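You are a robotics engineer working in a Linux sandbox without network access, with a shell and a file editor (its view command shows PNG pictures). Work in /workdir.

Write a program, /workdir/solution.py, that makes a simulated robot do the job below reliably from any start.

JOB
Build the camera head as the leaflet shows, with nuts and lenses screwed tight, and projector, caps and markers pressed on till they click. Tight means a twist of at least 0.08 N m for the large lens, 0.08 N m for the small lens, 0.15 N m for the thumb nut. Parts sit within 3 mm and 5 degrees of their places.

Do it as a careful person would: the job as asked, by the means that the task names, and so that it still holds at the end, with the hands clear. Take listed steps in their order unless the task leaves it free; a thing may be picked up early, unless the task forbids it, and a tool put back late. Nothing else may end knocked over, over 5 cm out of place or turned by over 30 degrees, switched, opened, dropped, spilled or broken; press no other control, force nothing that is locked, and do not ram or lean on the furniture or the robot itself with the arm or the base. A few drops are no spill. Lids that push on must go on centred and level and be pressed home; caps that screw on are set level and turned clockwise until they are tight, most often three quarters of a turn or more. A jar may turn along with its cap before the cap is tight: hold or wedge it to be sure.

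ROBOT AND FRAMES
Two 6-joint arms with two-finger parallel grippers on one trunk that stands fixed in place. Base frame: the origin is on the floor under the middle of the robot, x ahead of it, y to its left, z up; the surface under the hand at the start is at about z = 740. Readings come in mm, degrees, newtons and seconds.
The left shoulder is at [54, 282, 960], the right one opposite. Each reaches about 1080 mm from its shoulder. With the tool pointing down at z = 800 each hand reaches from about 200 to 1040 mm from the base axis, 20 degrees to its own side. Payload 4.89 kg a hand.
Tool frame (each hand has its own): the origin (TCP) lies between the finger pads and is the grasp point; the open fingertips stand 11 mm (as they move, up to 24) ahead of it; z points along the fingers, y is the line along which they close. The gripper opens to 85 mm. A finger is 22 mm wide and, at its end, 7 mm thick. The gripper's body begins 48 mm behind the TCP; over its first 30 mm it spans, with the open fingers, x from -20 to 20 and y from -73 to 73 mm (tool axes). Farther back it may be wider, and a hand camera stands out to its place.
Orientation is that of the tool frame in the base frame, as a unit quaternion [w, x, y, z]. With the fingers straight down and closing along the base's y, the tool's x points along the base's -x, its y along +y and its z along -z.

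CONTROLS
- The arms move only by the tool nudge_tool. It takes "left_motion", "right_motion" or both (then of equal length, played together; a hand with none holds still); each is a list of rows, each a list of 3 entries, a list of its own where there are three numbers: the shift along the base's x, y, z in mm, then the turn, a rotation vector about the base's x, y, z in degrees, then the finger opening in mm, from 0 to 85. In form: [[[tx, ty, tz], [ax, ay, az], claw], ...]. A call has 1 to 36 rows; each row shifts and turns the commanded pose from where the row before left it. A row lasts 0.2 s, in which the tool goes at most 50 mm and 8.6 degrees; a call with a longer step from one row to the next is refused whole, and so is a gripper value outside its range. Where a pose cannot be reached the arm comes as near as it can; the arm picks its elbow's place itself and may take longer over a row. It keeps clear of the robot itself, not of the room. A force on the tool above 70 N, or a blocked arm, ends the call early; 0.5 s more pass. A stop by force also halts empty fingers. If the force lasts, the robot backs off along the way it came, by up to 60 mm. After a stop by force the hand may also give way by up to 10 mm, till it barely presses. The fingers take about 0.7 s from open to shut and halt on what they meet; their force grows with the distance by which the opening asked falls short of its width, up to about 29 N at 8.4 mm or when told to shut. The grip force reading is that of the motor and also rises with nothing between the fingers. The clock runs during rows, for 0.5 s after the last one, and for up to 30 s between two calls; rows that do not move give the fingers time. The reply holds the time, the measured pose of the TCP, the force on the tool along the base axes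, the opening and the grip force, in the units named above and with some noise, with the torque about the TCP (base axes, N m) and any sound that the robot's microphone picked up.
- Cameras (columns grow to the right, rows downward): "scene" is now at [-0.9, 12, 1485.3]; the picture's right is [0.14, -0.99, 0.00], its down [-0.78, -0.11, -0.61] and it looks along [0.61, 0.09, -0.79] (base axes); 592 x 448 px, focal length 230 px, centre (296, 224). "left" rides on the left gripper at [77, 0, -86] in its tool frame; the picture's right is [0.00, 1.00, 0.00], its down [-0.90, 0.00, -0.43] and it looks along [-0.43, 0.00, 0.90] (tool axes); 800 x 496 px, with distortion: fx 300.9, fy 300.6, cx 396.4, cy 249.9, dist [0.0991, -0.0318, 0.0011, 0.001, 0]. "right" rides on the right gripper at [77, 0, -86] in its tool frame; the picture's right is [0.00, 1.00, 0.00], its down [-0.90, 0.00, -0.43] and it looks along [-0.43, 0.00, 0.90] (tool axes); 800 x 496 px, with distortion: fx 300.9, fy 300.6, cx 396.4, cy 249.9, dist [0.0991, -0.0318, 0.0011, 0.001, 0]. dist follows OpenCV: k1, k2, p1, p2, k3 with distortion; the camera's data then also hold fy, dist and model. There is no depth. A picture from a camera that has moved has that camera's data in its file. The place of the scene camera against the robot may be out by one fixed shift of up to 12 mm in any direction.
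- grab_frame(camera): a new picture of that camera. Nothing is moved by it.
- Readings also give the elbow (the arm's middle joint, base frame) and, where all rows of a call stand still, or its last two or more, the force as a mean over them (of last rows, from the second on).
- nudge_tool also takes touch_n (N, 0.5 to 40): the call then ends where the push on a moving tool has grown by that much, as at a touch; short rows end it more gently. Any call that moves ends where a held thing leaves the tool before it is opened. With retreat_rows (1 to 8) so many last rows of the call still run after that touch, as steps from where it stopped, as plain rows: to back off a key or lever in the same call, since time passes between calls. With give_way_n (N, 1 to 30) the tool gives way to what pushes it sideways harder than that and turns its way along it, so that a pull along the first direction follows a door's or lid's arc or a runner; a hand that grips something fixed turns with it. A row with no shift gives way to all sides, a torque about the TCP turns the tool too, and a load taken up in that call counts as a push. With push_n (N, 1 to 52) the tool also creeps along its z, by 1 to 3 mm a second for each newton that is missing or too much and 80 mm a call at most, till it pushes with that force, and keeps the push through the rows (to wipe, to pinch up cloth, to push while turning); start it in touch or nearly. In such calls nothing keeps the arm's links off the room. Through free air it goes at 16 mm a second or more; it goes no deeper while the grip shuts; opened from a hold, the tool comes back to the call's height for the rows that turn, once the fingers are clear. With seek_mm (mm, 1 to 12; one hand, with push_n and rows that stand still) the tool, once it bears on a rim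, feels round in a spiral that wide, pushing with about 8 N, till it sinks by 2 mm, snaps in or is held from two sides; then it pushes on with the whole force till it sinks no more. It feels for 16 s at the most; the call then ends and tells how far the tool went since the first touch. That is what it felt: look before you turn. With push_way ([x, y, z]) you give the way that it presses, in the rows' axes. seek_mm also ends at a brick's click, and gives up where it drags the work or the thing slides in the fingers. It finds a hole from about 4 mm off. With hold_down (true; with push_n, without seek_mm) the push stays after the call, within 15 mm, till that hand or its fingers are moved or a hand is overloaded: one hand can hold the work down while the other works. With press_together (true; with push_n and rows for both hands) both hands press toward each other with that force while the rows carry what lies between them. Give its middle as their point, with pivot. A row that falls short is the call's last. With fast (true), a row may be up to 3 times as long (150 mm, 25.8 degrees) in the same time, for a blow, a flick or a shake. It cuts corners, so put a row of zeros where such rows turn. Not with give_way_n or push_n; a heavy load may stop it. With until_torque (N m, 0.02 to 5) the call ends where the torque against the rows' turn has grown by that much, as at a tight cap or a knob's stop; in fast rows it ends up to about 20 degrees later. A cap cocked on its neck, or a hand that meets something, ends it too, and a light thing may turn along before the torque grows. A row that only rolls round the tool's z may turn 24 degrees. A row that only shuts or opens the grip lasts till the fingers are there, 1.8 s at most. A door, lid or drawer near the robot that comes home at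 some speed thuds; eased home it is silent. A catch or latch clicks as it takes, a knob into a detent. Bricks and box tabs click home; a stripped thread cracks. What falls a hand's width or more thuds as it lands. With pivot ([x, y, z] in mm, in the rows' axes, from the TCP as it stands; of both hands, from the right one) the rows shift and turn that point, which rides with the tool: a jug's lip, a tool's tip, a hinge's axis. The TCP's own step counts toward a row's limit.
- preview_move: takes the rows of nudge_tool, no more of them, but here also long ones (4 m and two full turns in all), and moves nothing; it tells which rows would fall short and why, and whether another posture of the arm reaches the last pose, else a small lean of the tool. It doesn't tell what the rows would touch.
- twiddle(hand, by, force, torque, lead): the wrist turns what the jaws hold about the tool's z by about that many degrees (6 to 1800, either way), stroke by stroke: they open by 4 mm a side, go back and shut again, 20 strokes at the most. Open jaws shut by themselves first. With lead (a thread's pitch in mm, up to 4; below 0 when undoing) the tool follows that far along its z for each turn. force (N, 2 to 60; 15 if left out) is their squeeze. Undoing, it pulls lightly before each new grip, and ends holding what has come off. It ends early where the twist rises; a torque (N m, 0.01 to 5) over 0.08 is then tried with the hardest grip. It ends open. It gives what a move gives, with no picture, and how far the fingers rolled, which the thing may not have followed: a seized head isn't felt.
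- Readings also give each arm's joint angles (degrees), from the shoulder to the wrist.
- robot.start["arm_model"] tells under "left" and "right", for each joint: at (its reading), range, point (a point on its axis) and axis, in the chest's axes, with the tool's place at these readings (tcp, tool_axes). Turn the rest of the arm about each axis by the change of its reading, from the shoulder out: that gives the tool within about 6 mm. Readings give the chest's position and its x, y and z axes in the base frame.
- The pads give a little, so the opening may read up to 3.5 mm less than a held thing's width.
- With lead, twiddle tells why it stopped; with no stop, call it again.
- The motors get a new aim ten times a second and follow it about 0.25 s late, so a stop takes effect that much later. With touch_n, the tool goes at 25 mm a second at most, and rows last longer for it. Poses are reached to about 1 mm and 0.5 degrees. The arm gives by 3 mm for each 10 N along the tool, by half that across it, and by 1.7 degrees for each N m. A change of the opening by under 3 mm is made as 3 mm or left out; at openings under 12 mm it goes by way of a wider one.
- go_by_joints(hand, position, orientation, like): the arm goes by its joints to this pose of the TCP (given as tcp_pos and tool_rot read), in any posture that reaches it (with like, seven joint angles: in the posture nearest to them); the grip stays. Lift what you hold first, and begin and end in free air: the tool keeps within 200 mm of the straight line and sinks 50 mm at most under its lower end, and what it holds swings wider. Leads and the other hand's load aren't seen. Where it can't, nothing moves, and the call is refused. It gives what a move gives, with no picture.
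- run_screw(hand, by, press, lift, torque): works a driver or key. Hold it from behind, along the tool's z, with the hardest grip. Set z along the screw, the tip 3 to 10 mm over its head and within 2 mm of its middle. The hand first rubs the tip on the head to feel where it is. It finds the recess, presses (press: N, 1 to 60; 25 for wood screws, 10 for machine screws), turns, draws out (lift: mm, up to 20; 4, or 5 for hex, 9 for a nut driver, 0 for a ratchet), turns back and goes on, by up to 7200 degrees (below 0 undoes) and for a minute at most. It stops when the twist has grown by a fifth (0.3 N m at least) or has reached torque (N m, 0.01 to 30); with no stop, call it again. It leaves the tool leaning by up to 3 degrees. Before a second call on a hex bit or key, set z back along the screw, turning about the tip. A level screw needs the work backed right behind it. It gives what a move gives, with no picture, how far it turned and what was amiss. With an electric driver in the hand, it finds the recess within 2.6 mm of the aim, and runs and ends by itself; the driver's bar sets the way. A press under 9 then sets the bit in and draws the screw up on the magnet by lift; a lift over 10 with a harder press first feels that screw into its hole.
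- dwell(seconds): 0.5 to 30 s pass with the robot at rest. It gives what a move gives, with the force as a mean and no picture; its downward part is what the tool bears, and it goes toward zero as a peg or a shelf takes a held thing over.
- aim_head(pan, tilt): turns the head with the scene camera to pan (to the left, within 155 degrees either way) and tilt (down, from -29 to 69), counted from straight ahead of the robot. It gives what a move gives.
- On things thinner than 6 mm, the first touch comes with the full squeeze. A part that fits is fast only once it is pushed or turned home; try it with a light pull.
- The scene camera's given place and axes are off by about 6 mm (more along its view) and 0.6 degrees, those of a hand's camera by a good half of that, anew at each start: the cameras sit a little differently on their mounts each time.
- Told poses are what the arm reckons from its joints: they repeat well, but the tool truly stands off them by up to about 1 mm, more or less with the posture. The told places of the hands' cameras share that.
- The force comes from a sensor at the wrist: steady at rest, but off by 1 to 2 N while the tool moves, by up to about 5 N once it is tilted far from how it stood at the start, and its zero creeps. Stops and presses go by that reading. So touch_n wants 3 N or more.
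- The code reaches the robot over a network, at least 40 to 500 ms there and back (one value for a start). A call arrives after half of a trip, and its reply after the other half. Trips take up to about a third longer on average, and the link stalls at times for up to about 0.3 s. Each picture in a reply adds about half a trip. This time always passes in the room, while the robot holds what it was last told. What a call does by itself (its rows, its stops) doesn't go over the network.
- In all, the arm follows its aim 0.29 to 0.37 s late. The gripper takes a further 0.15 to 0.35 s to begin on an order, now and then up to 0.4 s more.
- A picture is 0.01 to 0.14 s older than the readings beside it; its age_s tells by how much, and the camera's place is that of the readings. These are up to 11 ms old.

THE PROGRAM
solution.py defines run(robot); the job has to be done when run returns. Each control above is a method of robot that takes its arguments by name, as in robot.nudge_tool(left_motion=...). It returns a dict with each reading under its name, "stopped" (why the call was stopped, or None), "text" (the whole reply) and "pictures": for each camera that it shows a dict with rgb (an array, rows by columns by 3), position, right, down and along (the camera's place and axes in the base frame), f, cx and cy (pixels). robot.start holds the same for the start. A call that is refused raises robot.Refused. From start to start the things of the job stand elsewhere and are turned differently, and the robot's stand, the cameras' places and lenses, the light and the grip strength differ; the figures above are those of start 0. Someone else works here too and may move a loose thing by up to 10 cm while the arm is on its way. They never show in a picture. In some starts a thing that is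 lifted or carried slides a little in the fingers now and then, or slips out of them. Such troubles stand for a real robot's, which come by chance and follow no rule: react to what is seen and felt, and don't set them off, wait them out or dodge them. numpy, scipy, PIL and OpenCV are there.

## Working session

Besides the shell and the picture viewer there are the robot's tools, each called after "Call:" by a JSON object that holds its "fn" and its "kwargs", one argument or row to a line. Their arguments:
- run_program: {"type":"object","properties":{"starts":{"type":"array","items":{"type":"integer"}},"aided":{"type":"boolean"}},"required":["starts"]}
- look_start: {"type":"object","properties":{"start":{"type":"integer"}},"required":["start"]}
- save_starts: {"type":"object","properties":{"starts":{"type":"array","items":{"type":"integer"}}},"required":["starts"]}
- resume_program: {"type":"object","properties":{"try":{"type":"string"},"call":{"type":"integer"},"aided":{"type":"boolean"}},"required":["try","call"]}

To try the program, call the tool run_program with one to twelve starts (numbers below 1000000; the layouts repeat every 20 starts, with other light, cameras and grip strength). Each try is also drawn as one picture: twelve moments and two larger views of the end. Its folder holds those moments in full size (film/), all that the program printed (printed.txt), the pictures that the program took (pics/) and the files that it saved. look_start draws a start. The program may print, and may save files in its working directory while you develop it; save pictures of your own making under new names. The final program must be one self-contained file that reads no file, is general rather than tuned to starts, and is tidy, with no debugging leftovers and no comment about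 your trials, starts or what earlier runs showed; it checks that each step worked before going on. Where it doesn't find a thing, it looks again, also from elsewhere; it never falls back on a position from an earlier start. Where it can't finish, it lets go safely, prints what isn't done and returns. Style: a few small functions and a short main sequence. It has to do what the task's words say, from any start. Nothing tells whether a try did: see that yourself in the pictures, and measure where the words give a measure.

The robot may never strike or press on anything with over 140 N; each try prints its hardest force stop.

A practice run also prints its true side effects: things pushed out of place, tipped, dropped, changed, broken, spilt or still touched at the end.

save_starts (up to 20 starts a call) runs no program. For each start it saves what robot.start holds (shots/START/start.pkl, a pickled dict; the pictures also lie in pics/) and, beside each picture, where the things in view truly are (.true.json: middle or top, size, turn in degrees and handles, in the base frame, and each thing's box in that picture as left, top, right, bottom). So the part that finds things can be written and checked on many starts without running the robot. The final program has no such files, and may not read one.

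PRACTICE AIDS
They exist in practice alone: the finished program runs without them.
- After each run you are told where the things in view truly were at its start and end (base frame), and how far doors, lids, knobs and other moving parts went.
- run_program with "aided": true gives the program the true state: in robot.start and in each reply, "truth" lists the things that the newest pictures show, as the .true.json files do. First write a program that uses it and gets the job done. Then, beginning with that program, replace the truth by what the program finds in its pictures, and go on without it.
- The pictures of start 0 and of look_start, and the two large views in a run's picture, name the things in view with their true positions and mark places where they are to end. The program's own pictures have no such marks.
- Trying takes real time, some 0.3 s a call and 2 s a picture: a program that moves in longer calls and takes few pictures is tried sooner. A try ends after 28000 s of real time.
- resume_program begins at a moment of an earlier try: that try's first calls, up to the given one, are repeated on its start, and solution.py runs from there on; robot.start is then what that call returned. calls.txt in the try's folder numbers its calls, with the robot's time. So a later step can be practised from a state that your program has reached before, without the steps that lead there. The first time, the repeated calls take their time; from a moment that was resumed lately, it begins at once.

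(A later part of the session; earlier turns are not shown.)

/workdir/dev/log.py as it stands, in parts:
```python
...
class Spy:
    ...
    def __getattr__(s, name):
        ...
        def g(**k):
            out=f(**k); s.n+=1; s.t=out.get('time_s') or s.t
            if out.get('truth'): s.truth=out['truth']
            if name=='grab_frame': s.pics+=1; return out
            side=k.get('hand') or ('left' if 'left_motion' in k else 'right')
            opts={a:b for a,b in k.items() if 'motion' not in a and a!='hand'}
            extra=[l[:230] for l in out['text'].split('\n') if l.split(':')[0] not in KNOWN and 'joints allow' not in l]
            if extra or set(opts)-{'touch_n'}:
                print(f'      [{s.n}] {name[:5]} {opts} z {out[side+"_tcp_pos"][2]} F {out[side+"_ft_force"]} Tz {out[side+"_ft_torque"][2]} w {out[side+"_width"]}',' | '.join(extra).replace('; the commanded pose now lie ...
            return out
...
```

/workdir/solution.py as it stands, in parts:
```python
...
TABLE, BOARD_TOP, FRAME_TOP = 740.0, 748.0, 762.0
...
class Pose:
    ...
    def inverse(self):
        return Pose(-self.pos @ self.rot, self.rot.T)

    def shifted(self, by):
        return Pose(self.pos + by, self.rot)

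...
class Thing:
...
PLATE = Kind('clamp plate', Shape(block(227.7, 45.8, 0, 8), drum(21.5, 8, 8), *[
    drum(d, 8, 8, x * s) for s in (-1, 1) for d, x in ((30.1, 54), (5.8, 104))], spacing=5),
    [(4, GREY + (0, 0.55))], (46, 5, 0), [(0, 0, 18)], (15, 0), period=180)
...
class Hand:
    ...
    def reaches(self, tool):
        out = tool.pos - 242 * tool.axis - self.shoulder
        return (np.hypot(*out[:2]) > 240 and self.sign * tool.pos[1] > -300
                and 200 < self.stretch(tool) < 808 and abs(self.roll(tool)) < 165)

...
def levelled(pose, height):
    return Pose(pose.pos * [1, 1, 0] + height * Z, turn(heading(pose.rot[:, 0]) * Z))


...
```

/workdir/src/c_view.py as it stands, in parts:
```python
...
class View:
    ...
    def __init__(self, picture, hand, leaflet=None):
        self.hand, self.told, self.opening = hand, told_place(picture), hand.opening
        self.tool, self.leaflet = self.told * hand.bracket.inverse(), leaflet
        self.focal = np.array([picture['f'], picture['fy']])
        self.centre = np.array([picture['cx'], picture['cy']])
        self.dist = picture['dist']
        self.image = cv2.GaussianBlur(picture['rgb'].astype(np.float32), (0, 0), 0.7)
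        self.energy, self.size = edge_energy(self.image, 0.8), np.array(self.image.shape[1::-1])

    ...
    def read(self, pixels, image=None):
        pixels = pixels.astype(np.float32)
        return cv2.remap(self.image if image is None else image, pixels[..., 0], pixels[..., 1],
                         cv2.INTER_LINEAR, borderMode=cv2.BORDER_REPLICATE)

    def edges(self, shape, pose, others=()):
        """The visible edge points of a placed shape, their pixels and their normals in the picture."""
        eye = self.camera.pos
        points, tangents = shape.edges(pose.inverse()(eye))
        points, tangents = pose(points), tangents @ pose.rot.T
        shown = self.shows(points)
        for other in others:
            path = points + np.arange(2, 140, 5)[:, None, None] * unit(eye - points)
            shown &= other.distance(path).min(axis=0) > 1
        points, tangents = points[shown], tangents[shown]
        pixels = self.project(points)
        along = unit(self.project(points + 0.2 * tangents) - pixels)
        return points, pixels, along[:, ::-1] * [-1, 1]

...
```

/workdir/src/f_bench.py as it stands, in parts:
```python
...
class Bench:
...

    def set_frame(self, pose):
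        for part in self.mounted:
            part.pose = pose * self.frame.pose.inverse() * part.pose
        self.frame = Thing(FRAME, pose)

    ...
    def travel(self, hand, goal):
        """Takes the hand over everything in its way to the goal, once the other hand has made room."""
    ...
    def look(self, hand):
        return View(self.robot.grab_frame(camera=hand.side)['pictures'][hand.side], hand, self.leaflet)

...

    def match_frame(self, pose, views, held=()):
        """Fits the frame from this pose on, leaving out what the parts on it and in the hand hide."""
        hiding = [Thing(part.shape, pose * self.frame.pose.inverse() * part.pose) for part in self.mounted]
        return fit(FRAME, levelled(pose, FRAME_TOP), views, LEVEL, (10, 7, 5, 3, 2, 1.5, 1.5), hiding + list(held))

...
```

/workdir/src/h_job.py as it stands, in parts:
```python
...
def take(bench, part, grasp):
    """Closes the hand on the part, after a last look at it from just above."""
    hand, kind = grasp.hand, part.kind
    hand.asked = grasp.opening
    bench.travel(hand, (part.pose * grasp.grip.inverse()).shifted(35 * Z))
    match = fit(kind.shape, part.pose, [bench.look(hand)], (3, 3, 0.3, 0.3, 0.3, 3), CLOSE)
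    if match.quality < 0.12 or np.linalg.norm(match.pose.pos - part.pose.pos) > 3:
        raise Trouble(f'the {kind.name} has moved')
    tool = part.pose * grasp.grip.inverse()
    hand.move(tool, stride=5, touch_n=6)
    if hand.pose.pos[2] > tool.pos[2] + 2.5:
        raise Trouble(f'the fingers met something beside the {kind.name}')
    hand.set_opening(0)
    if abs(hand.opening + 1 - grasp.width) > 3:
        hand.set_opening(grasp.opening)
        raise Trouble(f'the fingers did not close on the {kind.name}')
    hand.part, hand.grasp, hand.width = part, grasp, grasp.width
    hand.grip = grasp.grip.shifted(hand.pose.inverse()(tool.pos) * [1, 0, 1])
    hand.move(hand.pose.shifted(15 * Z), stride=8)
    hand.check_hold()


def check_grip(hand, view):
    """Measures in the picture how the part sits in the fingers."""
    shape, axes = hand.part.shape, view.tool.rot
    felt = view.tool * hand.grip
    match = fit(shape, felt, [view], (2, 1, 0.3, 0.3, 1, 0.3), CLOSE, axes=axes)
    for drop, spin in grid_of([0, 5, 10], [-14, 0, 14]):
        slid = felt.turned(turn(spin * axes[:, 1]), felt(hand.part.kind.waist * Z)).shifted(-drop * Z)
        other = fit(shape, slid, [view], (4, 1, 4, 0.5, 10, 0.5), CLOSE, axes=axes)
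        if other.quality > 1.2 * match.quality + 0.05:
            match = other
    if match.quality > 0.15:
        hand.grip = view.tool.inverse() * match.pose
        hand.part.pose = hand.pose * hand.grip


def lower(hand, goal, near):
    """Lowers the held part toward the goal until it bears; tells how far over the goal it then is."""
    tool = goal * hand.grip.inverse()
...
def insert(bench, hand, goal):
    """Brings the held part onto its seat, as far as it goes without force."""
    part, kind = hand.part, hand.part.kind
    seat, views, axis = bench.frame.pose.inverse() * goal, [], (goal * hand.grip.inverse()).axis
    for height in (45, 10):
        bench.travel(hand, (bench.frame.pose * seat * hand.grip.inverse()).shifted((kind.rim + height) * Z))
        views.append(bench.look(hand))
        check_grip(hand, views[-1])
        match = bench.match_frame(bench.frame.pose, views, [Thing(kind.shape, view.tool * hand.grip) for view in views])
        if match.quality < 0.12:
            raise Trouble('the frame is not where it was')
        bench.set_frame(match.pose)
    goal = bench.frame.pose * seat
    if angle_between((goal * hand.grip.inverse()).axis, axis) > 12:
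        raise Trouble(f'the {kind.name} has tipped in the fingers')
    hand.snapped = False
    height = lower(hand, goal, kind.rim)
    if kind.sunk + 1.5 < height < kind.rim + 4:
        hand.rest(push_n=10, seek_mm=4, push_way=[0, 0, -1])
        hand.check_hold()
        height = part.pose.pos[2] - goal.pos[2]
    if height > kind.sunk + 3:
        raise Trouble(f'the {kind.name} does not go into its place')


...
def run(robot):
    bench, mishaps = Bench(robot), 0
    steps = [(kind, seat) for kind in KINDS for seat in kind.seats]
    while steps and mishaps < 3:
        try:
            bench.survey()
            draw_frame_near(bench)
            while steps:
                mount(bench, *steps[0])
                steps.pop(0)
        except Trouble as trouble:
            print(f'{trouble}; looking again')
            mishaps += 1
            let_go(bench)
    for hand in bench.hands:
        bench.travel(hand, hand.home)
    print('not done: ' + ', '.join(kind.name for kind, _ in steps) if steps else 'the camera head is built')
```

View /workdir/view/a.png

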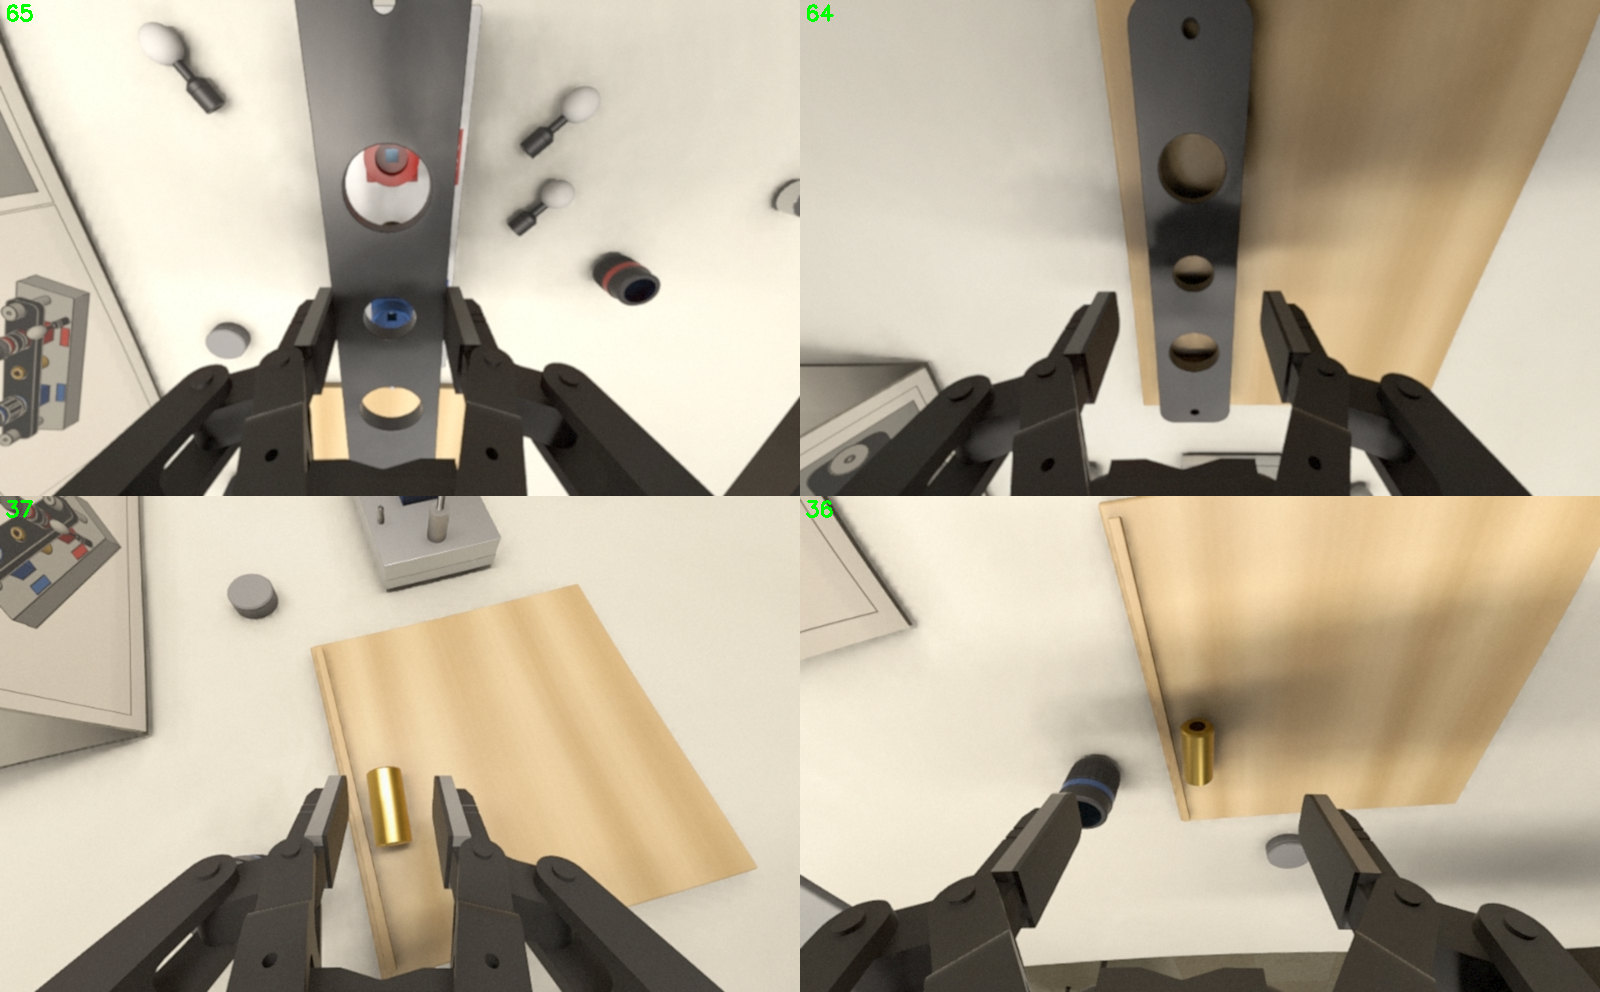

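```bash
cd /workdir; python3 - <<'E'
import re
def sub(f,a,b,n=1):
    s=open(f).read(); assert s.count(a)>=1,(f,a); open(f,'w').write(s.replace(a,b))
sub('src/c_view.py',"self.tool, self.leaflet = self.told * hand.bracket.inverse(), leaflet","self.tool, self.leaflet, self.held = self.told * hand.bracket.inverse(), leaflet, []")
sub('src/c_view.py',"        for other in others:\n","        for other in list(others) + self.held:\n")
sub('src/f_bench.py',"""    def set_frame(self, pose):
""","""    def set_frame(self, pose):
        pose = levelled(pose, FRAME_TOP)
""")
sub('src/f_bench.py',"""    def match_frame(self, pose, views, held=()):
        \"\"\"Fits the frame from this pose on, leaving out what the parts on it and in the hand hide.\"\"\"""","""    def match_frame(self, pose, views):
        \"\"\"Fits the frame from this pose on, leaving out what the parts on it hide.\"\"\"""")
sub('src/f_bench.py',"hiding + list(held))","hiding)")
sub('src/h_job.py',"- part.pose.pos) > 3:","- part.pose.pos) > 4:")
sub('src/h_job.py',"""        hand.part.pose = hand.pose * hand.grip


def lower""","""        hand.part.pose = hand.pose * hand.grip
    view.held = [Thing(shape, view.tool * hand.grip)]


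def lower""")
sub('src/h_job.py',"""    for height in (45, 10):
        bench.travel(hand, (bench.frame.pose * seat * hand.grip.inverse()).shifted((kind.rim + height) * Z))
        views.append(bench.look(hand))
        check_grip(hand, views[-1])
        match = bench.match_frame(bench.frame.pose, views, [Thing(kind.shape, view.tool * hand.grip) for view in views])
""","""    for aside, height in ([(75, 35), (-75, 35)] if kind is PLATE else [(0, 45)]) + [(0, 10)]:
        tool = (bench.frame.pose * seat.shifted([0, aside, kind.rim + height]) * hand.grip.inverse())
        if aside and not hand.reaches(tool):
            continue
        bench.travel(hand, tool)
        views.append(bench.look(hand))
        check_grip(hand, views[-1])
        match = bench.match_frame(bench.frame.pose, views)
""")
sub('src/h_job.py',"mishaps < 3","mishaps < 4")
sub('dev/log.py',"extra=[l[:230]","extra=[l[:330]")
E
cat src/*.py dev/log.py > solution.py; python3 -c "import ast;ast.parse(open('solution.py').read())"
```

```text
(no output)
```

Call:
{"fn": "run_program", "kwargs": {
  "starts": [0,9,4,7],
  "aided": true
}}

```text
start 0: the program ran to its end; ended at 1349 s after 418 calls; force stops 0; side effects: none; picture: runs/019_start0/film.png
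truly, at the start (base frame, mm): camera head frame middle [624.0, 75.0, 767.0], turned -89.0 degrees; blue camera middle [534.0, 290.0, 768.0], turned 25.0 degrees; red camera middle [725.0, 39.0, 760.0], turned 8.0 degrees; clamp plate middle [658.0, -230.0, 761.0], turned -90.0 degrees; large lens middle [782.0, 378.0, 760.0], turned 97.0 degrees; large lens cap middle [643.0, 489.0, 745.0], turned 121.0 degrees; small lens middle [459.0, 108.0, 756.0], turned 133.0 degrees; small lens cap middle [761.0, 181.0, 745.0], turned -139.0 degrees; dot projector middle [708.0, 357.0, 758.0], turned -170.0 degrees; thumb nut middle [801.0, -114.0, 747.0], turned 70.0 degrees; thumb nut middle [362.0, 52.0, 747.0], turned -23.0 degrees; tracking marker middle [523.0, 59.0, 748.0], turned 53.0 degrees; tracking marker middle [740.0, -17.0, 748.0], turned 120.0 degrees; tracking marker middle [524.0, 6.0, 748.0], turned 47.0 degrees; parts board middle [630.0, 335.0, 746.0], turned -90.0 degrees; parts board middle [596.0, -231.0, 748.0], turned -90.0 degrees
truly, at the end (base frame, mm): camera head frame middle [623.0, 75.0, 767.0], turned -90.0 degrees; blue camera middle [623.0, 128.0, 770.0], turned 0.0 degrees; red camera middle [623.0, 20.0, 770.0], turned 1.0 degrees; clamp plate middle [623.0, 75.0, 784.0], turned -90.0 degrees; large lens middle [623.0, 128.0, 807.0], turned 103.0 degrees; large lens cap middle [623.0, 128.0, 826.0], turned 81.0 degrees; small lens middle [623.0, 20.0, 803.0], turned 134.0 degrees; small lens cap middle [623.0, 20.0, 819.0], turned -152.0 degrees; dot projector middle [623.0, 75.0, 770.0], turned -158.0 degrees; thumb nut middle [624.0, -29.0, 795.0], turned 3.0 degrees; thumb nut middle [622.0, 179.0, 795.0], turned -46.0 degrees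; tracking marker middle [523.0, 59.0, 748.0], turned 53.0 degrees; tracking marker middle [740.0, -17.0, 748.0], turned 120.0 degrees; tracking marker middle [524.0, 6.0, 748.0], turned 47.0 degrees
[266] the large lens cap has tipped in the fingers; looking again
[341] the small lens cap has tipped in the fingers; looking again
[380] the small lens cap is not where it was; looking again
[415] the small lens cap is not where it was; looking again
[418] not done: small lens cap, tracking marker, tracking marker, tracking marker
[418] END calls 418 pics 138 t 1349 cpu 247

start 9: the program ran to its end; ended at 1275 s after 380 calls; force stops 0; side effects: none; picture: runs/019_start9/film.png
truly, at the start (base frame, mm): camera head frame middle [684.0, 3.0, 767.0], turned -3.0 degrees; blue camera middle [636.0, 288.0, 768.0], turned 82.0 degrees; red camera middle [640.0, 113.0, 760.0], turned 36.0 degrees; clamp plate middle [742.0, -245.0, 761.0], turned -90.0 degrees; large lens middle [482.0, 118.0, 760.0], turned 32.0 degrees; large lens cap middle [531.0, 310.0, 753.0], turned -124.0 degrees; small lens middle [720.0, 162.0, 756.0], turned -169.0 degrees; small lens cap middle [775.0, 374.0, 745.0], turned 168.0 degrees; dot projector middle [471.0, 50.0, 750.0], turned -143.0 degrees; thumb nut middle [683.0, -78.0, 747.0], turned 99.0 degrees; thumb nut middle [517.0, -119.0, 747.0], turned -81.0 degrees; tracking marker middle [845.0, -216.0, 748.0], turned 75.0 degrees; tracking marker middle [592.0, -456.0, 748.0], turned 47.0 degrees; tracking marker middle [776.0, -86.0, 748.0], turned 58.0 degrees; parts board middle [680.0, -245.0, 748.0], turned -90.0 degrees; parts board middle [566.0, 313.0, 746.0], turned -98.0 degrees
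truly, at the end (base frame, mm): camera head frame middle [684.0, 2.0, 767.0], turned -2.0 degrees; blue camera middle [630.0, 4.0, 770.0], turned -3.0 degrees; red camera middle [738.0, 0.0, 770.0], turned -2.0 degrees; clamp plate middle [684.0, 2.0, 784.0], turned 178.0 degrees; large lens middle [630.0, 4.0, 807.0], turned 74.0 degrees; large lens cap middle [630.0, 4.0, 827.0], turned 142.0 degrees; small lens middle [738.0, 0.0, 803.0], turned 174.0 degrees; small lens cap middle [775.0, 374.0, 745.0], turned 168.0 degrees; dot projector middle [684.0, 2.0, 770.0], turned 165.0 degrees; thumb nut middle [580.0, 6.0, 795.0], turned 132.0 degrees; thumb nut middle [788.0, -2.0, 795.0], turned -96.0 degrees; tracking marker middle [845.0, -216.0, 748.0], turned 75.0 degrees; tracking marker middle [592.0, -456.0, 748.0], turned 47.0 degrees; tracking marker middle [776.0, -86.0, 748.0], turned 58.0 degrees; parts board middle [566.0, 313.0, 746.0], turned -98.0 degrees
[268] the large lens cap has tipped in the fingers; looking again
[307] the large lens cap is not where it was; looking again
[342] the large lens cap is not where it was; looking again
[377] the large lens cap is not where it was; looking again
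[380] not done: large lens cap, small lens cap, tracking marker, tracking marker, tracking marker
[380] END calls 380 pics 128 t 1275 cpu 263

start 4: the program ran to its end; ended at 1542 s after 506 calls; force stops 0; side effects: none; picture: runs/019_start4/film.png
truly, at the start (base frame, mm): camera head frame middle [636.0, 7.0, 767.0], turned 2.0 degrees; blue camera middle [907.0, 377.0, 760.0], turned -20.0 degrees; red camera middle [525.0, 282.0, 760.0], turned 104.0 degrees; clamp plate middle [712.0, -225.0, 761.0], turned -84.0 degrees; large lens middle [616.0, 284.0, 768.0], turned -43.0 degrees; large lens cap middle [712.0, 141.0, 745.0], turned -164.0 degrees; small lens middle [585.0, 154.0, 756.0], turned 58.0 degrees; small lens cap middle [598.0, 431.0, 745.0], turned 98.0 degrees; dot projector middle [471.0, 125.0, 750.0], turned -176.0 degrees; thumb nut middle [800.0, -63.0, 747.0], turned -50.0 degrees; thumb nut middle [579.0, -263.0, 755.0], turned -34.0 degrees; tracking marker middle [522.0, 93.0, 748.0], turned -159.0 degrees; tracking marker middle [651.0, -386.0, 748.0], turned -3.0 degrees; tracking marker middle [626.0, -310.0, 756.0], turned 77.0 degrees; parts board middle [680.0, 285.0, 746.0], turned -90.0 degrees; parts board middle [650.0, -232.0, 748.0], turned -84.0 degrees
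truly, at the end (base frame, mm): camera head frame middle [648.0, -35.0, 767.0], turned 17.0 degrees; blue camera middle [596.0, -50.0, 770.0], turned -73.0 degrees; red camera middle [700.0, -19.0, 770.0], turned 107.0 degrees; clamp plate middle [648.0, -35.0, 784.0], turned 17.0 degrees; large lens middle [596.0, -50.0, 807.0], turned -116.0 degrees; large lens cap middle [596.0, -50.0, 826.0], turned 121.0 degrees; small lens middle [700.0, -19.0, 803.0], turned 60.0 degrees; small lens cap middle [700.0, -19.0, 818.0], turned 68.0 degrees; dot projector middle [648.0, -35.0, 770.0], turned -155.0 degrees; thumb nut middle [748.0, -5.0, 795.0], turned -39.0 degrees; thumb nut middle [548.0, -65.0, 795.0], turned 82.0 degrees; tracking marker middle [561.0, -24.0, 784.0], turned -79.0 degrees; tracking marker middle [735.0, -45.0, 784.0], turned -70.0 degrees; tracking marker middle [663.0, 6.0, 784.0], turned -168.0 degrees
[156] the thumb nut slipped out of the fingers; looking again
[401] the frame is not where it was; looking again
[506] the camera head is built
[506] END calls 506 pics 153 t 1542 cpu 228

start 7: the program ran to its end; ended at 1605 s after 482 calls; force stops 0; side effects: none; picture: runs/019_start7/film.png
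truly, at the start (base frame, mm): camera head frame middle [709.0, 38.0, 767.0], turned -88.0 degrees; blue camera middle [618.0, 12.0, 760.0], turned 154.0 degrees; red camera middle [595.0, 194.0, 760.0], turned -5.0 degrees; clamp plate middle [739.0, -266.0, 761.0], turned -95.0 degrees; large lens middle [910.0, 451.0, 760.0], turned 98.0 degrees; large lens cap middle [882.0, 5.0, 745.0], turned -179.0 degrees; small lens middle [681.0, 239.0, 764.0], turned -42.0 degrees; small lens cap middle [595.0, 130.0, 745.0], turned 157.0 degrees; dot projector middle [739.0, 336.0, 758.0], turned 146.0 degrees; thumb nut middle [647.0, -357.0, 755.0], turned 20.0 degrees; thumb nut middle [826.0, 13.0, 747.0], turned 147.0 degrees; tracking marker middle [480.0, -288.0, 748.0], turned -4.0 degrees; tracking marker middle [824.0, -58.0, 748.0], turned -10.0 degrees; tracking marker middle [881.0, -247.0, 748.0], turned -72.0 degrees; parts board middle [677.0, -261.0, 748.0], turned -95.0 degrees; parts board middle [712.0, 286.0, 746.0], turned -89.0 degrees
truly, at the end (base frame, mm): camera head frame middle [708.0, 38.0, 767.0], turned -88.0 degrees; blue camera middle [706.0, 92.0, 770.0], turned -178.0 degrees; red camera middle [710.0, -16.0, 770.0], turned 2.0 degrees; clamp plate middle [708.0, 39.0, 784.0], turned -88.0 degrees; large lens middle [706.0, 92.0, 807.0], turned 90.0 degrees; large lens cap middle [706.0, 92.0, 826.0], turned -153.0 degrees; small lens middle [710.0, -16.0, 803.0], turned -55.0 degrees; small lens cap middle [710.0, -16.0, 818.0], turned 148.0 degrees; dot projector middle [708.0, 38.0, 770.0], turned 31.0 degrees; thumb nut middle [712.0, -66.0, 795.0], turned -33.0 degrees; thumb nut middle [704.0, 142.0, 795.0], turned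 -177.0 degrees; tracking marker middle [480.0, -288.0, 748.0], turned -4.0 degrees; tracking marker middle [824.0, -58.0, 748.0], turned -10.0 degrees
[286] the large lens cap has tipped in the fingers; looking again
[338] the large lens cap has tipped in the fingers; looking again
[413] the small lens cap has tipped in the fingers; looking again
[479] the fingers met something beside the tracking marker; looking again
[482] not done: tracking marker, tracking marker, tracking marker
[482] END calls 482 pics 154 t 1605 cpu 259
```

```bash
cd /workdir; sed -n '/== clamp plate/,$p' runs/019_start4/log.txt | grep -v "inspect pic\|    match q\|take pic" | cut -c1-330 | head -150
```

```text
== clamp plate [ 0.  0. 18.] call 126 t 296 cpu 117
  inspected right [ 713.1 -225.5  760.5] tilt 0 TRUE d[-1.1  0.5  0.5] tilt 0
  take call 131 pitch 0 open 62 cost 0.3 grip [ 0.   0.  21.5]
    grip pic48 q0.63 best0.63 d[-0.2 -0.3 -0.1] a0.2 w46.0 TRUE d[-0.3  0.6  0.9] tilt 1
    match_frame pic48 q0.60 e60 d[ 0.5 -0.2 -0. ] a0.0 TRUE d[-0.7 -0.1  0. ] tilt 0
    grip pic49 q0.53 best0.55 d[ 0.1 -0.  -0.1] a0.0 w46.0 TRUE d[-0.4  0.7  0.1] tilt 0
    match_frame pic49 q0.68 e82 d[-0.   0.2  0.3] a0.0 TRUE d[-0.7 -0.3 -0.3] tilt 0
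    grip pic50 q0.45 best0.46 d[-0.3  0.  -0. ] a0.0 w46.0 TRUE d[-1.1  0.5  0.6] tilt 0
    match_frame pic50 q0.68 e68 d[ 0.  -0.   0.2] a0.0 TRUE d[-0.7 -0.3 -0.2] tilt 0
      [144] nudge {'touch_n': 3.5} z 801.8 F [0.3, 0.3, -0.1] Tz 0.02 w 46.0 stopped in row 31 (right hand): touch
    lowered to -0.1 off [0.1 0.1] at [638.7   7.3 780. ]
    check_seated pic51 q0.56 e65 d[ 0.2  0.3 -0.5] a0.3 TRUE d[-0.9  0.5  0.5] tilt 0
== thumb nut [-104.    0.   26.] call 147 t 339 cpu 119
  inspected right [ 579.9 -263.1  755.2] tilt 0 TRUE d[-0.9  0.1 -0.2] tilt 0
  take call 151 pitch 0 open 37 cost 0.0 grip [-0.  -0.  26.8]
      [156] nudge {} z 789.9 F [-0.3, 0.8, 0.1] Tz 0.0 w 0.0 stopped in row 3 (right hand): the held thing left the tool; the commanded pose is now the measured one
the thumb nut slipped out of the fingers; looking again
    match_frame pic68 q0.60 e132 d[-2.  -1.5 -0.3] a1.2 TRUE d[-1.  -0.5  0.3] tilt 0
    match_frame pic68 q0.61 e131 d[ 0.2  0.2 -0.3] a0.2 TRUE d[-1.  -0.5  0.3] tilt 0
  survey call 186 t 388 frame [639.    7.5 762. ] tilt 0.0 missing []
     large lens [617. 284. 768.] 0 | small lens [586. 155. 756.] 0 | large lens cap [713. 141. 745.] 0 | small lens cap [598. 431. 745.] 0 | thumb nut [ 580. -264.  755.] 0 | thumb nut [801. -63. 747.] 0 | tracking marker [ 652. -385.  748.] 85 | tracking marker [524.  93. 748.] 85 | tracking marker [ 627. -311.  756.] 85
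== thumb nut [-104.    0.   26.] call 186 t 388 cpu 176
  inspected right [ 580.1 -264.   755.2] tilt 0 TRUE d[-1.1  0.  -0.2] tilt 0
  take call 191 pitch 0 open 37 cost 0.0 grip [ 0.   0.  26.8]
    grip pic72 q0.36 best0.45 d[ 0.3 -0.2  0. ] a0.1 w21.7 TRUE d[ 0.2 -1.   0.2] tilt 1
    match_frame pic72 q0.49 e70 d[ 0.2 -0.2  0. ] a0.1 TRUE d[-1.2 -0.2 -0. ] tilt 0
    grip pic73 q0.32 best0.36 d[-0.1 -0.   0. ] a0.1 w21.7 TRUE d[ 0.9 -0.6 -0.1] tilt 0
    match_frame pic73 q0.56 e69 d[ 0. -0.  0.] a0.0 TRUE d[-1.2 -0.2 -0. ] tilt 0
      [202] nudge {'touch_n': 3.5} z 822.0 F [0.7, 0.6, 1.8] Tz 0.01 w 21.7 stopped in row 8 (right hand): touch
    lowered to 6.9 off [0.8 0. ] at [535.2   4.8 788. ]
      [203] nudge {'push_n': 10, 'seek_mm': 4, 'push_way': [0, 0, -1]} z 819.5 F [1.0, 0.9, 0.8] Tz 0.0 w 21.3 the right tool went since the first touch: [-1.9, -0.2, -2.5] | stopped in row 2 (right hand): it sank and bears again, or is held from two sides; the commanded pose is now the measured one
      [206] twidd {'by': 720, 'force': 15, 'torque': 0.195, 'lead': 0.8} z 817.7 F [1.5, 1.0, 0.9] Tz 0.0 w 32.5 fingers rolled: 720.0 | strokes: 5
      [207] twidd {'by': 720, 'force': 15, 'torque': 0.195, 'lead': 0.8} z 816.2 F [0.3, 0.8, 0.7] Tz 0.0 w 32.5 fingers rolled: 720.0 | strokes: 5
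      [208] twidd {'by': 720, 'force': 15, 'torque': 0.195, 'lead': 0.8} z 814.3 F [0.2, 0.5, 0.7] Tz 0.0 w 32.5 fingers rolled: 720.0 | strokes: 5
      [209] twidd {'by': 720, 'force': 15, 'torque': 0.195, 'lead': 0.8} z 814.1 F [0.1, 1.2, 1.2] Tz 0.0 w 32.5 fingers rolled: 10.0 | strokes: 2 | stopped: the twist at the wrist rose to the torque asked for
      [212] nudge {'push_n': 10} z 814.4 F [-2.2, -0.1, 9.9] Tz -0.02 w 21.7 
      [213] nudge {'push_n': 10, 'until_torque': 0.21} z 813.4 F [0.1, 1.2, 1.1] Tz -0.13 w 21.3 stopped in row 6 (right hand): the torque grew by the amount asked; the commanded pose is now the measured one
    check_seated pic74 q0.58 e37 d[-0.4 -0.9 -0.7] a1.1 TRUE d[-0.8  0.1  0.7] tilt 0
== thumb nut [104.   0.  26.] call 216 t 621 cpu 179
  inspected right [801.2 -63.1 746.9] tilt 0 TRUE d[-1.2  0.1  0.1] tilt 0
  take call 220 pitch 0 open 37 cost 0.0 grip [ 0.   0.  26.8]
    grip pic78 q0.37 best0.38 d[ 0.2 -0.5  0. ] a0.0 w22.0 TRUE d[-1.5 -0.3  0.3] tilt 1
    match_frame pic78 q0.48 e56 d[-0.8 -0.8 -0.2] a0.4 TRUE d[-0.4  0.6  0.2] tilt 0
    grip pic79 q0.37 best0.39 d[ 0.1 -0.   0. ] a0.0 w22.0 TRUE d[-0.9  0.1  0.4] tilt 1
    match_frame pic79 q0.55 e61 d[-0.   0.1 -0.5] a0.0 TRUE d[-0.4  0.5  0.5] tilt 0
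      [231] nudge {'touch_n': 3.5} z 819.8 F [0.3, 0.7, 0.1] Tz 0.02 w 22.0 stopped in row 10 (right hand): touch
    lowered to 4.8 off [ 0.2 -0.1] at [742.4   9.5 788. ]
      [234] twidd {'by': 720, 'force': 15, 'torque': 0.195, 'lead': 0.8} z 818.1 F [-0.1, 1.1, 1.2] Tz 0.01 w 32.9 fingers rolled: 720.0 | strokes: 6
      [235] twidd {'by': 720, 'force': 15, 'torque': 0.195, 'lead': 0.8} z 816.5 F [0.4, 0.5, 1.1] Tz 0.02 w 32.9 fingers rolled: 720.0 | strokes: 6
      [236] twidd {'by': 720, 'force': 15, 'torque': 0.195, 'lead': 0.8} z 814.5 F [0.0, 1.1, 1.3] Tz 0.03 w 32.9 fingers rolled: 720.0 | strokes: 6
      [237] twidd {'by': 720, 'force': 15, 'torque': 0.195, 'lead': 0.8} z 814.8 F [-0.1, 1.3, 1.2] Tz 0.03 w 33.6 fingers rolled: 27.0 | strokes: 2 | stopped: the twist at the wrist rose to the torque asked for
      [240] nudge {'push_n': 10} z 814.6 F [-2.4, -0.1, 10.9] Tz 0.02 w 21.3 
      [241] nudge {'push_n': 10, 'until_torque': 0.21} z 814.4 F [-0.5, 1.3, 1.0] Tz -0.12 w 21.3 stopped in row 3 (right hand): the torque grew by the amount asked; the commanded pose is now the measured one
    check_seated pic80 q0.57 e37 d[ 0.  -0.  -0.7] a0.3 TRUE d[-1.4  0.5  0.7] tilt 0
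== large lens [-54.   0.  25.] call 244 t 824 cpu 181
  inspected left [616.8 284.5 768.3] tilt 0 TRUE d[-0.8 -0.5 -0.3] tilt 0
  take call 249 pitch 0 open 50 cost 0.0 grip [-0. -0. 38.]
    grip pic84 q0.33 best0.39 d[-0.8  0.8  0. ] a0.1 w33.6 TRUE d[-0.2  2.  -0.1] tilt 0
    match_frame pic84 q0.47 e52 d[0.1 0.8 0.1] a0.1 TRUE d[-1.5 -0.3 -0.1] tilt 0
    grip pic85 q0.33 best0.33 d[-0.1  0.   0. ] a0.2 w33.6 TRUE d[-0.   1.8 -0.4] tilt 0
    match_frame pic85 q0.54 e62 d[-0.2 -0.1  0.3] a0.0 TRUE d[-1.3 -0.3 -0.3] tilt 0
      [260] nudge {'touch_n': 3.5} z 829.4 F [-0.5, -0.9, -3.1] Tz 0.01 w 33.6 stopped in row 8 (left hand): touch
    lowered to 3.8 off [-0.3 -0.7] at [584.3   5.8 787. ]
      [263] twidd {'by': 720, 'force': 15, 'torque': 0.10400000000000001, 'lead': 0.8} z 828.6 F [-0.4, -0.3, -0.9] Tz 0.01 w 50.7 fingers rolled: 720.0 | strokes: 6
      [264] twidd {'by': 720, 'force': 15, 'torque': 0.10400000000000001, 'lead': 0.8} z 827.3 F [0.3, 0.2, -0.3] Tz 0.03 w 50.4 fingers rolled: 675.0 | strokes: 7 | stopped: the twist at the wrist rose to the torque asked for
      [267] nudge {'push_n': 10} z 827.2 F [-2.0, 1.5, 10.3] Tz 0.0 w 33.6 
      [268] nudge {'push_n': 10, 'until_torque': 0.11199999999999999} z 827.3 F [-0.5, 0.0, -0.3] Tz 0.02 w 33.6 stopped in row 3 (left hand): the torque grew by the amount asked; the commanded pose is now the measured one
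    check_seated pic86 q0.58 e82 d[ 0.6  0.7 -1. ] a0.4 TRUE d[-0.9 -0.5  1. ] tilt 0
== small lens [54.  0. 25.] call 271 t 983 cpu 184
  inspected left [586.  154.6 756. ] tilt 0 TRUE d[-1.  -0.6 -0. ] tilt 0
  take call 275 pitch 0 open 44 cost 0.0 grip [-0.   0.  33.4]
    grip pic90 q0.43 best0.45 d[-1.   0.6 -0. ] a0.3 w27.9 TRUE d[-1.4 -0.6  0.5] tilt 0
    match_frame pic90 q0.57 e56 d[-0.2  0.5 -0. ] a0.3 TRUE d[-1.2 -0.8  0. ] tilt 0
    grip pic91 q0.38 best0.39 d[-0.1  0.1  0. ] a0.2 w27.9 TRUE d[-1.9 -0.2  0.4] tilt 0
    match_frame pic91 q0.61 e51 d[ 0.1 -0.1 -0.1] a0.0 TRUE d[-1.2 -0.7  0.1] tilt 0
      [286] nudge {'touch_n': 3.5} z 823.7 F [0.5, 0.4, -2.0] Tz 0.03 w 27.9 stopped in row 7 (left hand): touch
    lowered to 3.5 off [ 0.2 -0.5] at [692.2   8.9 787. ]
      [289] twidd {'by': 720, 'force': 15, 'torque': 0.10400000000000001, 'lead': 0.8} z 822.3 F [0.4, 0.0, -1.0] Tz 0.02 w 41.6 fingers rolled: 720.0 | strokes: 6
      [290] twidd {'by': 720, 'force': 15, 'torque': 0.10400000000000001, 'lead': 0.8} z 820.6 F [-0.2, 0.7, -0.9] Tz 0.02 w 41.6 fingers rolled: 691.0 | strokes: 7 | stopped: the twist at the wrist rose to the torque asked for
      [293] nudge {'push_n': 10} z 820.4 F [-3.6, 1.6, 11.0] Tz 0.0 w 27.9 
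      [294] nudge {'push_n': 10, 'until_torque': 0.11199999999999999} z 820.6 F [-0.4, 0.4, 0.3] Tz 0.01 w 27.9 stopped in row 3 (left hand): the torque grew by the amount asked; the commanded pose is now the measured one
    check_seated pic92 q0.50 e54 d[ 0.4  0.3 -0.5] a1.2 TRUE d[-1.6 -0.2  0.5] tilt 0
== large lens cap [-54.   0.  58.] call 297 t 1130 cpu 186
  inspected left [712.5 141.3 744.9] tilt 0 TRUE d[-0.5 -0.3  0.1] tilt 0
  take call 301 pitch 0 open 54 cost 0.0 grip [ 0.   0.  24.7]
    grip pic96 q0.42 best0.53 d[-0.7  0.7  0.1] a0.4 w37.6 TRUE d[-0.2  1.6  0.5] tilt 1
    match_frame pic96 q0.52 e77 d[0.4 0.4 0.2] a0.1 TRUE d[-1.6 -0.1 -0.2] tilt 0
    grip pic97 q0.44 best0.50 d[-0.1  0.1  0.1] a0.2 w37.6 TRUE d[-0.3  2.   0.6] tilt 1
    match_frame pic97 q0.52 e70 d[-0.2 -0.   0.3] a0.0 TRUE d[-1.4 -0.1 -0.3] tilt 0
      [312] nudge {'touch_n': 3.5} z 850.8 F [0.0, 0.7, -0.1] Tz 0.03 w 37.6 stopped in row 11 (left hand): touch
    lowered to 6.3 off [0.5 0.4] at [584.4   6.8 820. ]
      [313] nudge {'push_n': 10, 'seek_mm': 4, 'push_way': [0, 0, -1]} z 843.4 F [-0.4, -0.5, 0.8] Tz 0.03 w 37.6 the left tool went since the first touch: [-0.7, -1.1, -6.6] | stopped in row 2 (left hand): it sank and bears again, or is held from two sides; the commanded pose is now the measured one
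      [314] nudge {'push_n': 8} z 842.6 F [-1.9, -0.7, 8.0] Tz 0.03 w 37.6 heard: snap
    check_seated pic98 q0.66 e55 d[-0.2 -0.2 -1.2] a0.6 TRUE d[-0.3  0.4  2. ] tilt 0
== small lens cap [54.  0. 50.] call 317 t 1168 cpu 190
  inspected left [598.6 431.3 745. ] tilt 0 TRUE d[-0.6 -0.3  0. ] tilt 0
  take call 321 pitch 0 open 48 cost 0.0 grip [-0.  -0.  25.1]
    grip pic102 q0.39 best0.46 d[-0.4  0.7  0.1] a0.4 w31.2 TRUE d[-1.1  0.6  1.1] tilt 1
    match_frame pic102 q0.63 e70 d[ 0.1 -0.3 -0.1] a0.0 TRUE d[-1.5  0.2  0.1] tilt 0
    grip pic103 q0.29 best0.39 d[-0.7  1.1  0. ] a0.1 w31.2 TRUE d[-2.5 -1.   0.7] tilt 0
    match_frame pic103 q0.65 e62 d[-0.1  0.1 -0.1] a0.0 TRUE d[-1.4  0.1  0.1] tilt 0
      [332] nudge {'touch_n': 3.5} z 842.5 F [-0.1, 0.3, 0.4] Tz 0.03 w 31.2 stopped in row 12 (left hand): touch
    lowered to 5.3 off [0.6 0.4] at [692.3   9.1 812. ]
      [333] nudge {'push_n': 10, 'seek_mm': 4, 'push_way': [0, 0, -1]} z 838.1 F [-2.0, -0.3, 0.7] Tz 0.02 w 31.2 the left tool went since the first touch: [2.6, 0.8, 0.2] | stopped in row 2 (left hand): it sank and bears again, or is held from two sides; the commanded pose is now the measured one
      [334] nudge {'push_n': 8} z 837.9 F [-5.1, 0.3, 7.6] Tz 0.01 w 31.2 
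      [335] nudge {'push_n': 13} z 836.9 F [-6.0, -1.0, 12.4] Tz 0.03 w 31.2 heard: snap
    check_seated pic104 q0.38 e24 d[ 0.5  0.5 -0.9] a4.7 TRUE d[-1.8 -0.7  1.7] tilt 0
== tracking marker [-80.  35.   0.] call 338 t 1211 cpu 192
  inspected left [523.3  93.5 748.3] tilt 86 TRUE d[-1.3 -0.5 -0.3] tilt 85
  take call 342 pitch -45 open 35 cost 2.1 grip [19.8 -0.  43.9]
    grip pic108 q0.25 best0.45 d[-0.6  0.5  0.8] a4.5 w18.8 TRUE d[-1.2 -1.1 -0.7] tilt 2
      [352] nudge {'touch_n': 3.5} z 787.2 F [0.5, 0.5, 0.0] Tz 0.01 w 18.8 stopped in row 7 (left hand): touch
    lowered to 0.9 off [-0.3 -0.5] at [525. 100. 740.]
  inspected right [523.9  97.5 762.3] tilt 0 TRUE d[-0.9  0.5 -0.3] tilt 0
  take call 359 pitch 0 open 35 cost 0.0 grip [ 0.  -0.  51.3]
    grip pic112 q0.43 best0.53 d[-0.2 -0.   0. ] a0.4 w18.8 TRUE d[ 0.3 -1.5  0.4] tilt 0
    match_frame pic112 q0.57 e103 d[ 0.1 -0.6 -0.1] a0.0 TRUE d[-1.4  0.7  0.1] tilt 0
    grip pic113 q0.33 best0.39 d[ 0.1 -0.1  0. ] a0.1 w18.8 TRUE d[ 0.3 -1.4  0.2] tilt 1
    match_frame pic113 q0.63 e106 d[ 0.1 -0.  -0.1] a0.0 TRUE d[-1.5  0.7  0.1] tilt 0
      [370] nudge {'touch_n': 3.5} z 824.0 F [0.1, 1.9, 1.0] Tz 0.03 w 18.8 stopped in row 10 (right hand): touch
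    lowered to 9.5 off [-0.1 -0.3] at [557.7  40.4 762. ]
      [371] nudge {'push_n': 10, 'seek_mm': 4, 'push_way': [0, 0, -1]} z 813.8 F [1.1, 1.5, 1.4] Tz 0.04 w 18.8 the right tool went since the first touch: [-1.6, 1.3, -10.1] | heard: snap | stopped in row 2 (right hand): it sank and bears again, or is held from two sides; the commanded pose is now the measured one
    check_seated pic114 q0.35 e13 d[-0.2  0.1 -1.5] a1.1 TRUE d[-1.5  0.5  1. ] tilt 0
== tracking marker [26. 35.  0.] call 374 t 1283 cpu 199
  inspected right [ 627.5 -310.3  756.8] tilt 85 TRUE d[-1.5  0.3 -0.8] tilt 85
  take call 378 pitch -45 open 35 cost 2.1 grip [20.5  0.  43.2]
    grip pic118 q0.32 best0.41 d[-0.6 -0.5  0. ] a0.0 w18.8 TRUE d[-0.8  0.5 -1.1] tilt 1
      [388] nudge {'touch_n': 3.5} z 793.3 F [-0.4, 1.0, 0.9] Tz 0.04 w 18.8 stopped in row 8 (right hand): touch
    lowered to 0.5 off [0.1 0.7] at [ 625. -300.  748.]
  inspected right [ 625.4 -299.2  770.3] tilt 0 TRUE d[-0.4  0.2 -0.3] tilt 0
  take call 394 pitch 0 open 35 cost 0.0 grip [-0.   0.  51.3]
    grip pic122 q0.45 best0.41 d[-0.1 -0.1  0. ] a0.4 w18.8 TRUE d[-1.2  0.3  0.3] tilt 1
    match_frame pic122 q0.04 e-5 d[ 0.2 -1.  -0. ] a0.2 TRUE d[  9.4 -39.2   0. ] tilt 0
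the frame is not where it was; looking again
    grip pic123 q0.50 best0.54 d[0. 0. 0.] a0.4 w18.8 TRUE d[-1.3 -0.2 -0.4] tilt 1
      [407] nudge {'touch_n': 3.5} z 791.9 F [0.4, 1.2, 1.4] Tz 0.04 w 18.8 stopped in row 10 (right hand): touch
    lowered to -0.1 off [ 0.4 -0.2] at [650. 100. 740.]
    match_frame pic137 q0.63 e106 d[-0.3  2.2 -0.4] a0.5 TRUE d[-0.7 -0.2  0.4] tilt 0
    match_frame pic137 q0.07 e-6 d[ 2.3 -3.3 -0. ] a3.3 TRUE d[  7.3 -37.    0. ] tilt 0
  survey call 439 t 1385 frame [648.7 -32.8 762. ] tilt 0.0 missing []
     tracking marker [650.  99. 763.] 0 | tracking marker [ 652. -386.  748.] 85
== tracking marker [26. 35.  0.] call 439 t 1385 cpu 221
  inspected left [649.9  99.5 762.4] tilt 0 TRUE d[-0.9 -0.5 -0.4] tilt 0
  take call 443 pitch 0 open 35 cost 0.0 grip [ 0.   0.  51.3]
    grip pic141 q0.40 best0.40 d[-0.5  0.9 -0. ] a0.1 w18.8 TRUE d[-1.  -0.1 -0.4] tilt 1
    match_frame pic141 q0.31 e19 d[ 0.2  0.2 -0. ] a0.0 TRUE d[-0.9 -0.4  0. ] tilt 0
    grip pic142 q0.35 best0.36 d[-0.1  0.1 -0. ] a0.1 w18.8 TRUE d[-1.5 -0.3 -0.1] tilt 0
    match_frame pic142 q0.37 e22 d[-0.1 -0.  -0. ] a0.0 TRUE d[-0.8 -0.4  0. ] tilt 0
      [454] nudge {'touch_n': 3.5} z 822.0 F [-0.2, -0.2, -0.8] Tz 0.04 w 18.8 stopped in row 10 (left hand): touch
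    lowered to 8.8 off [0.3 0.6] at [663.    8.6 762. ]
```

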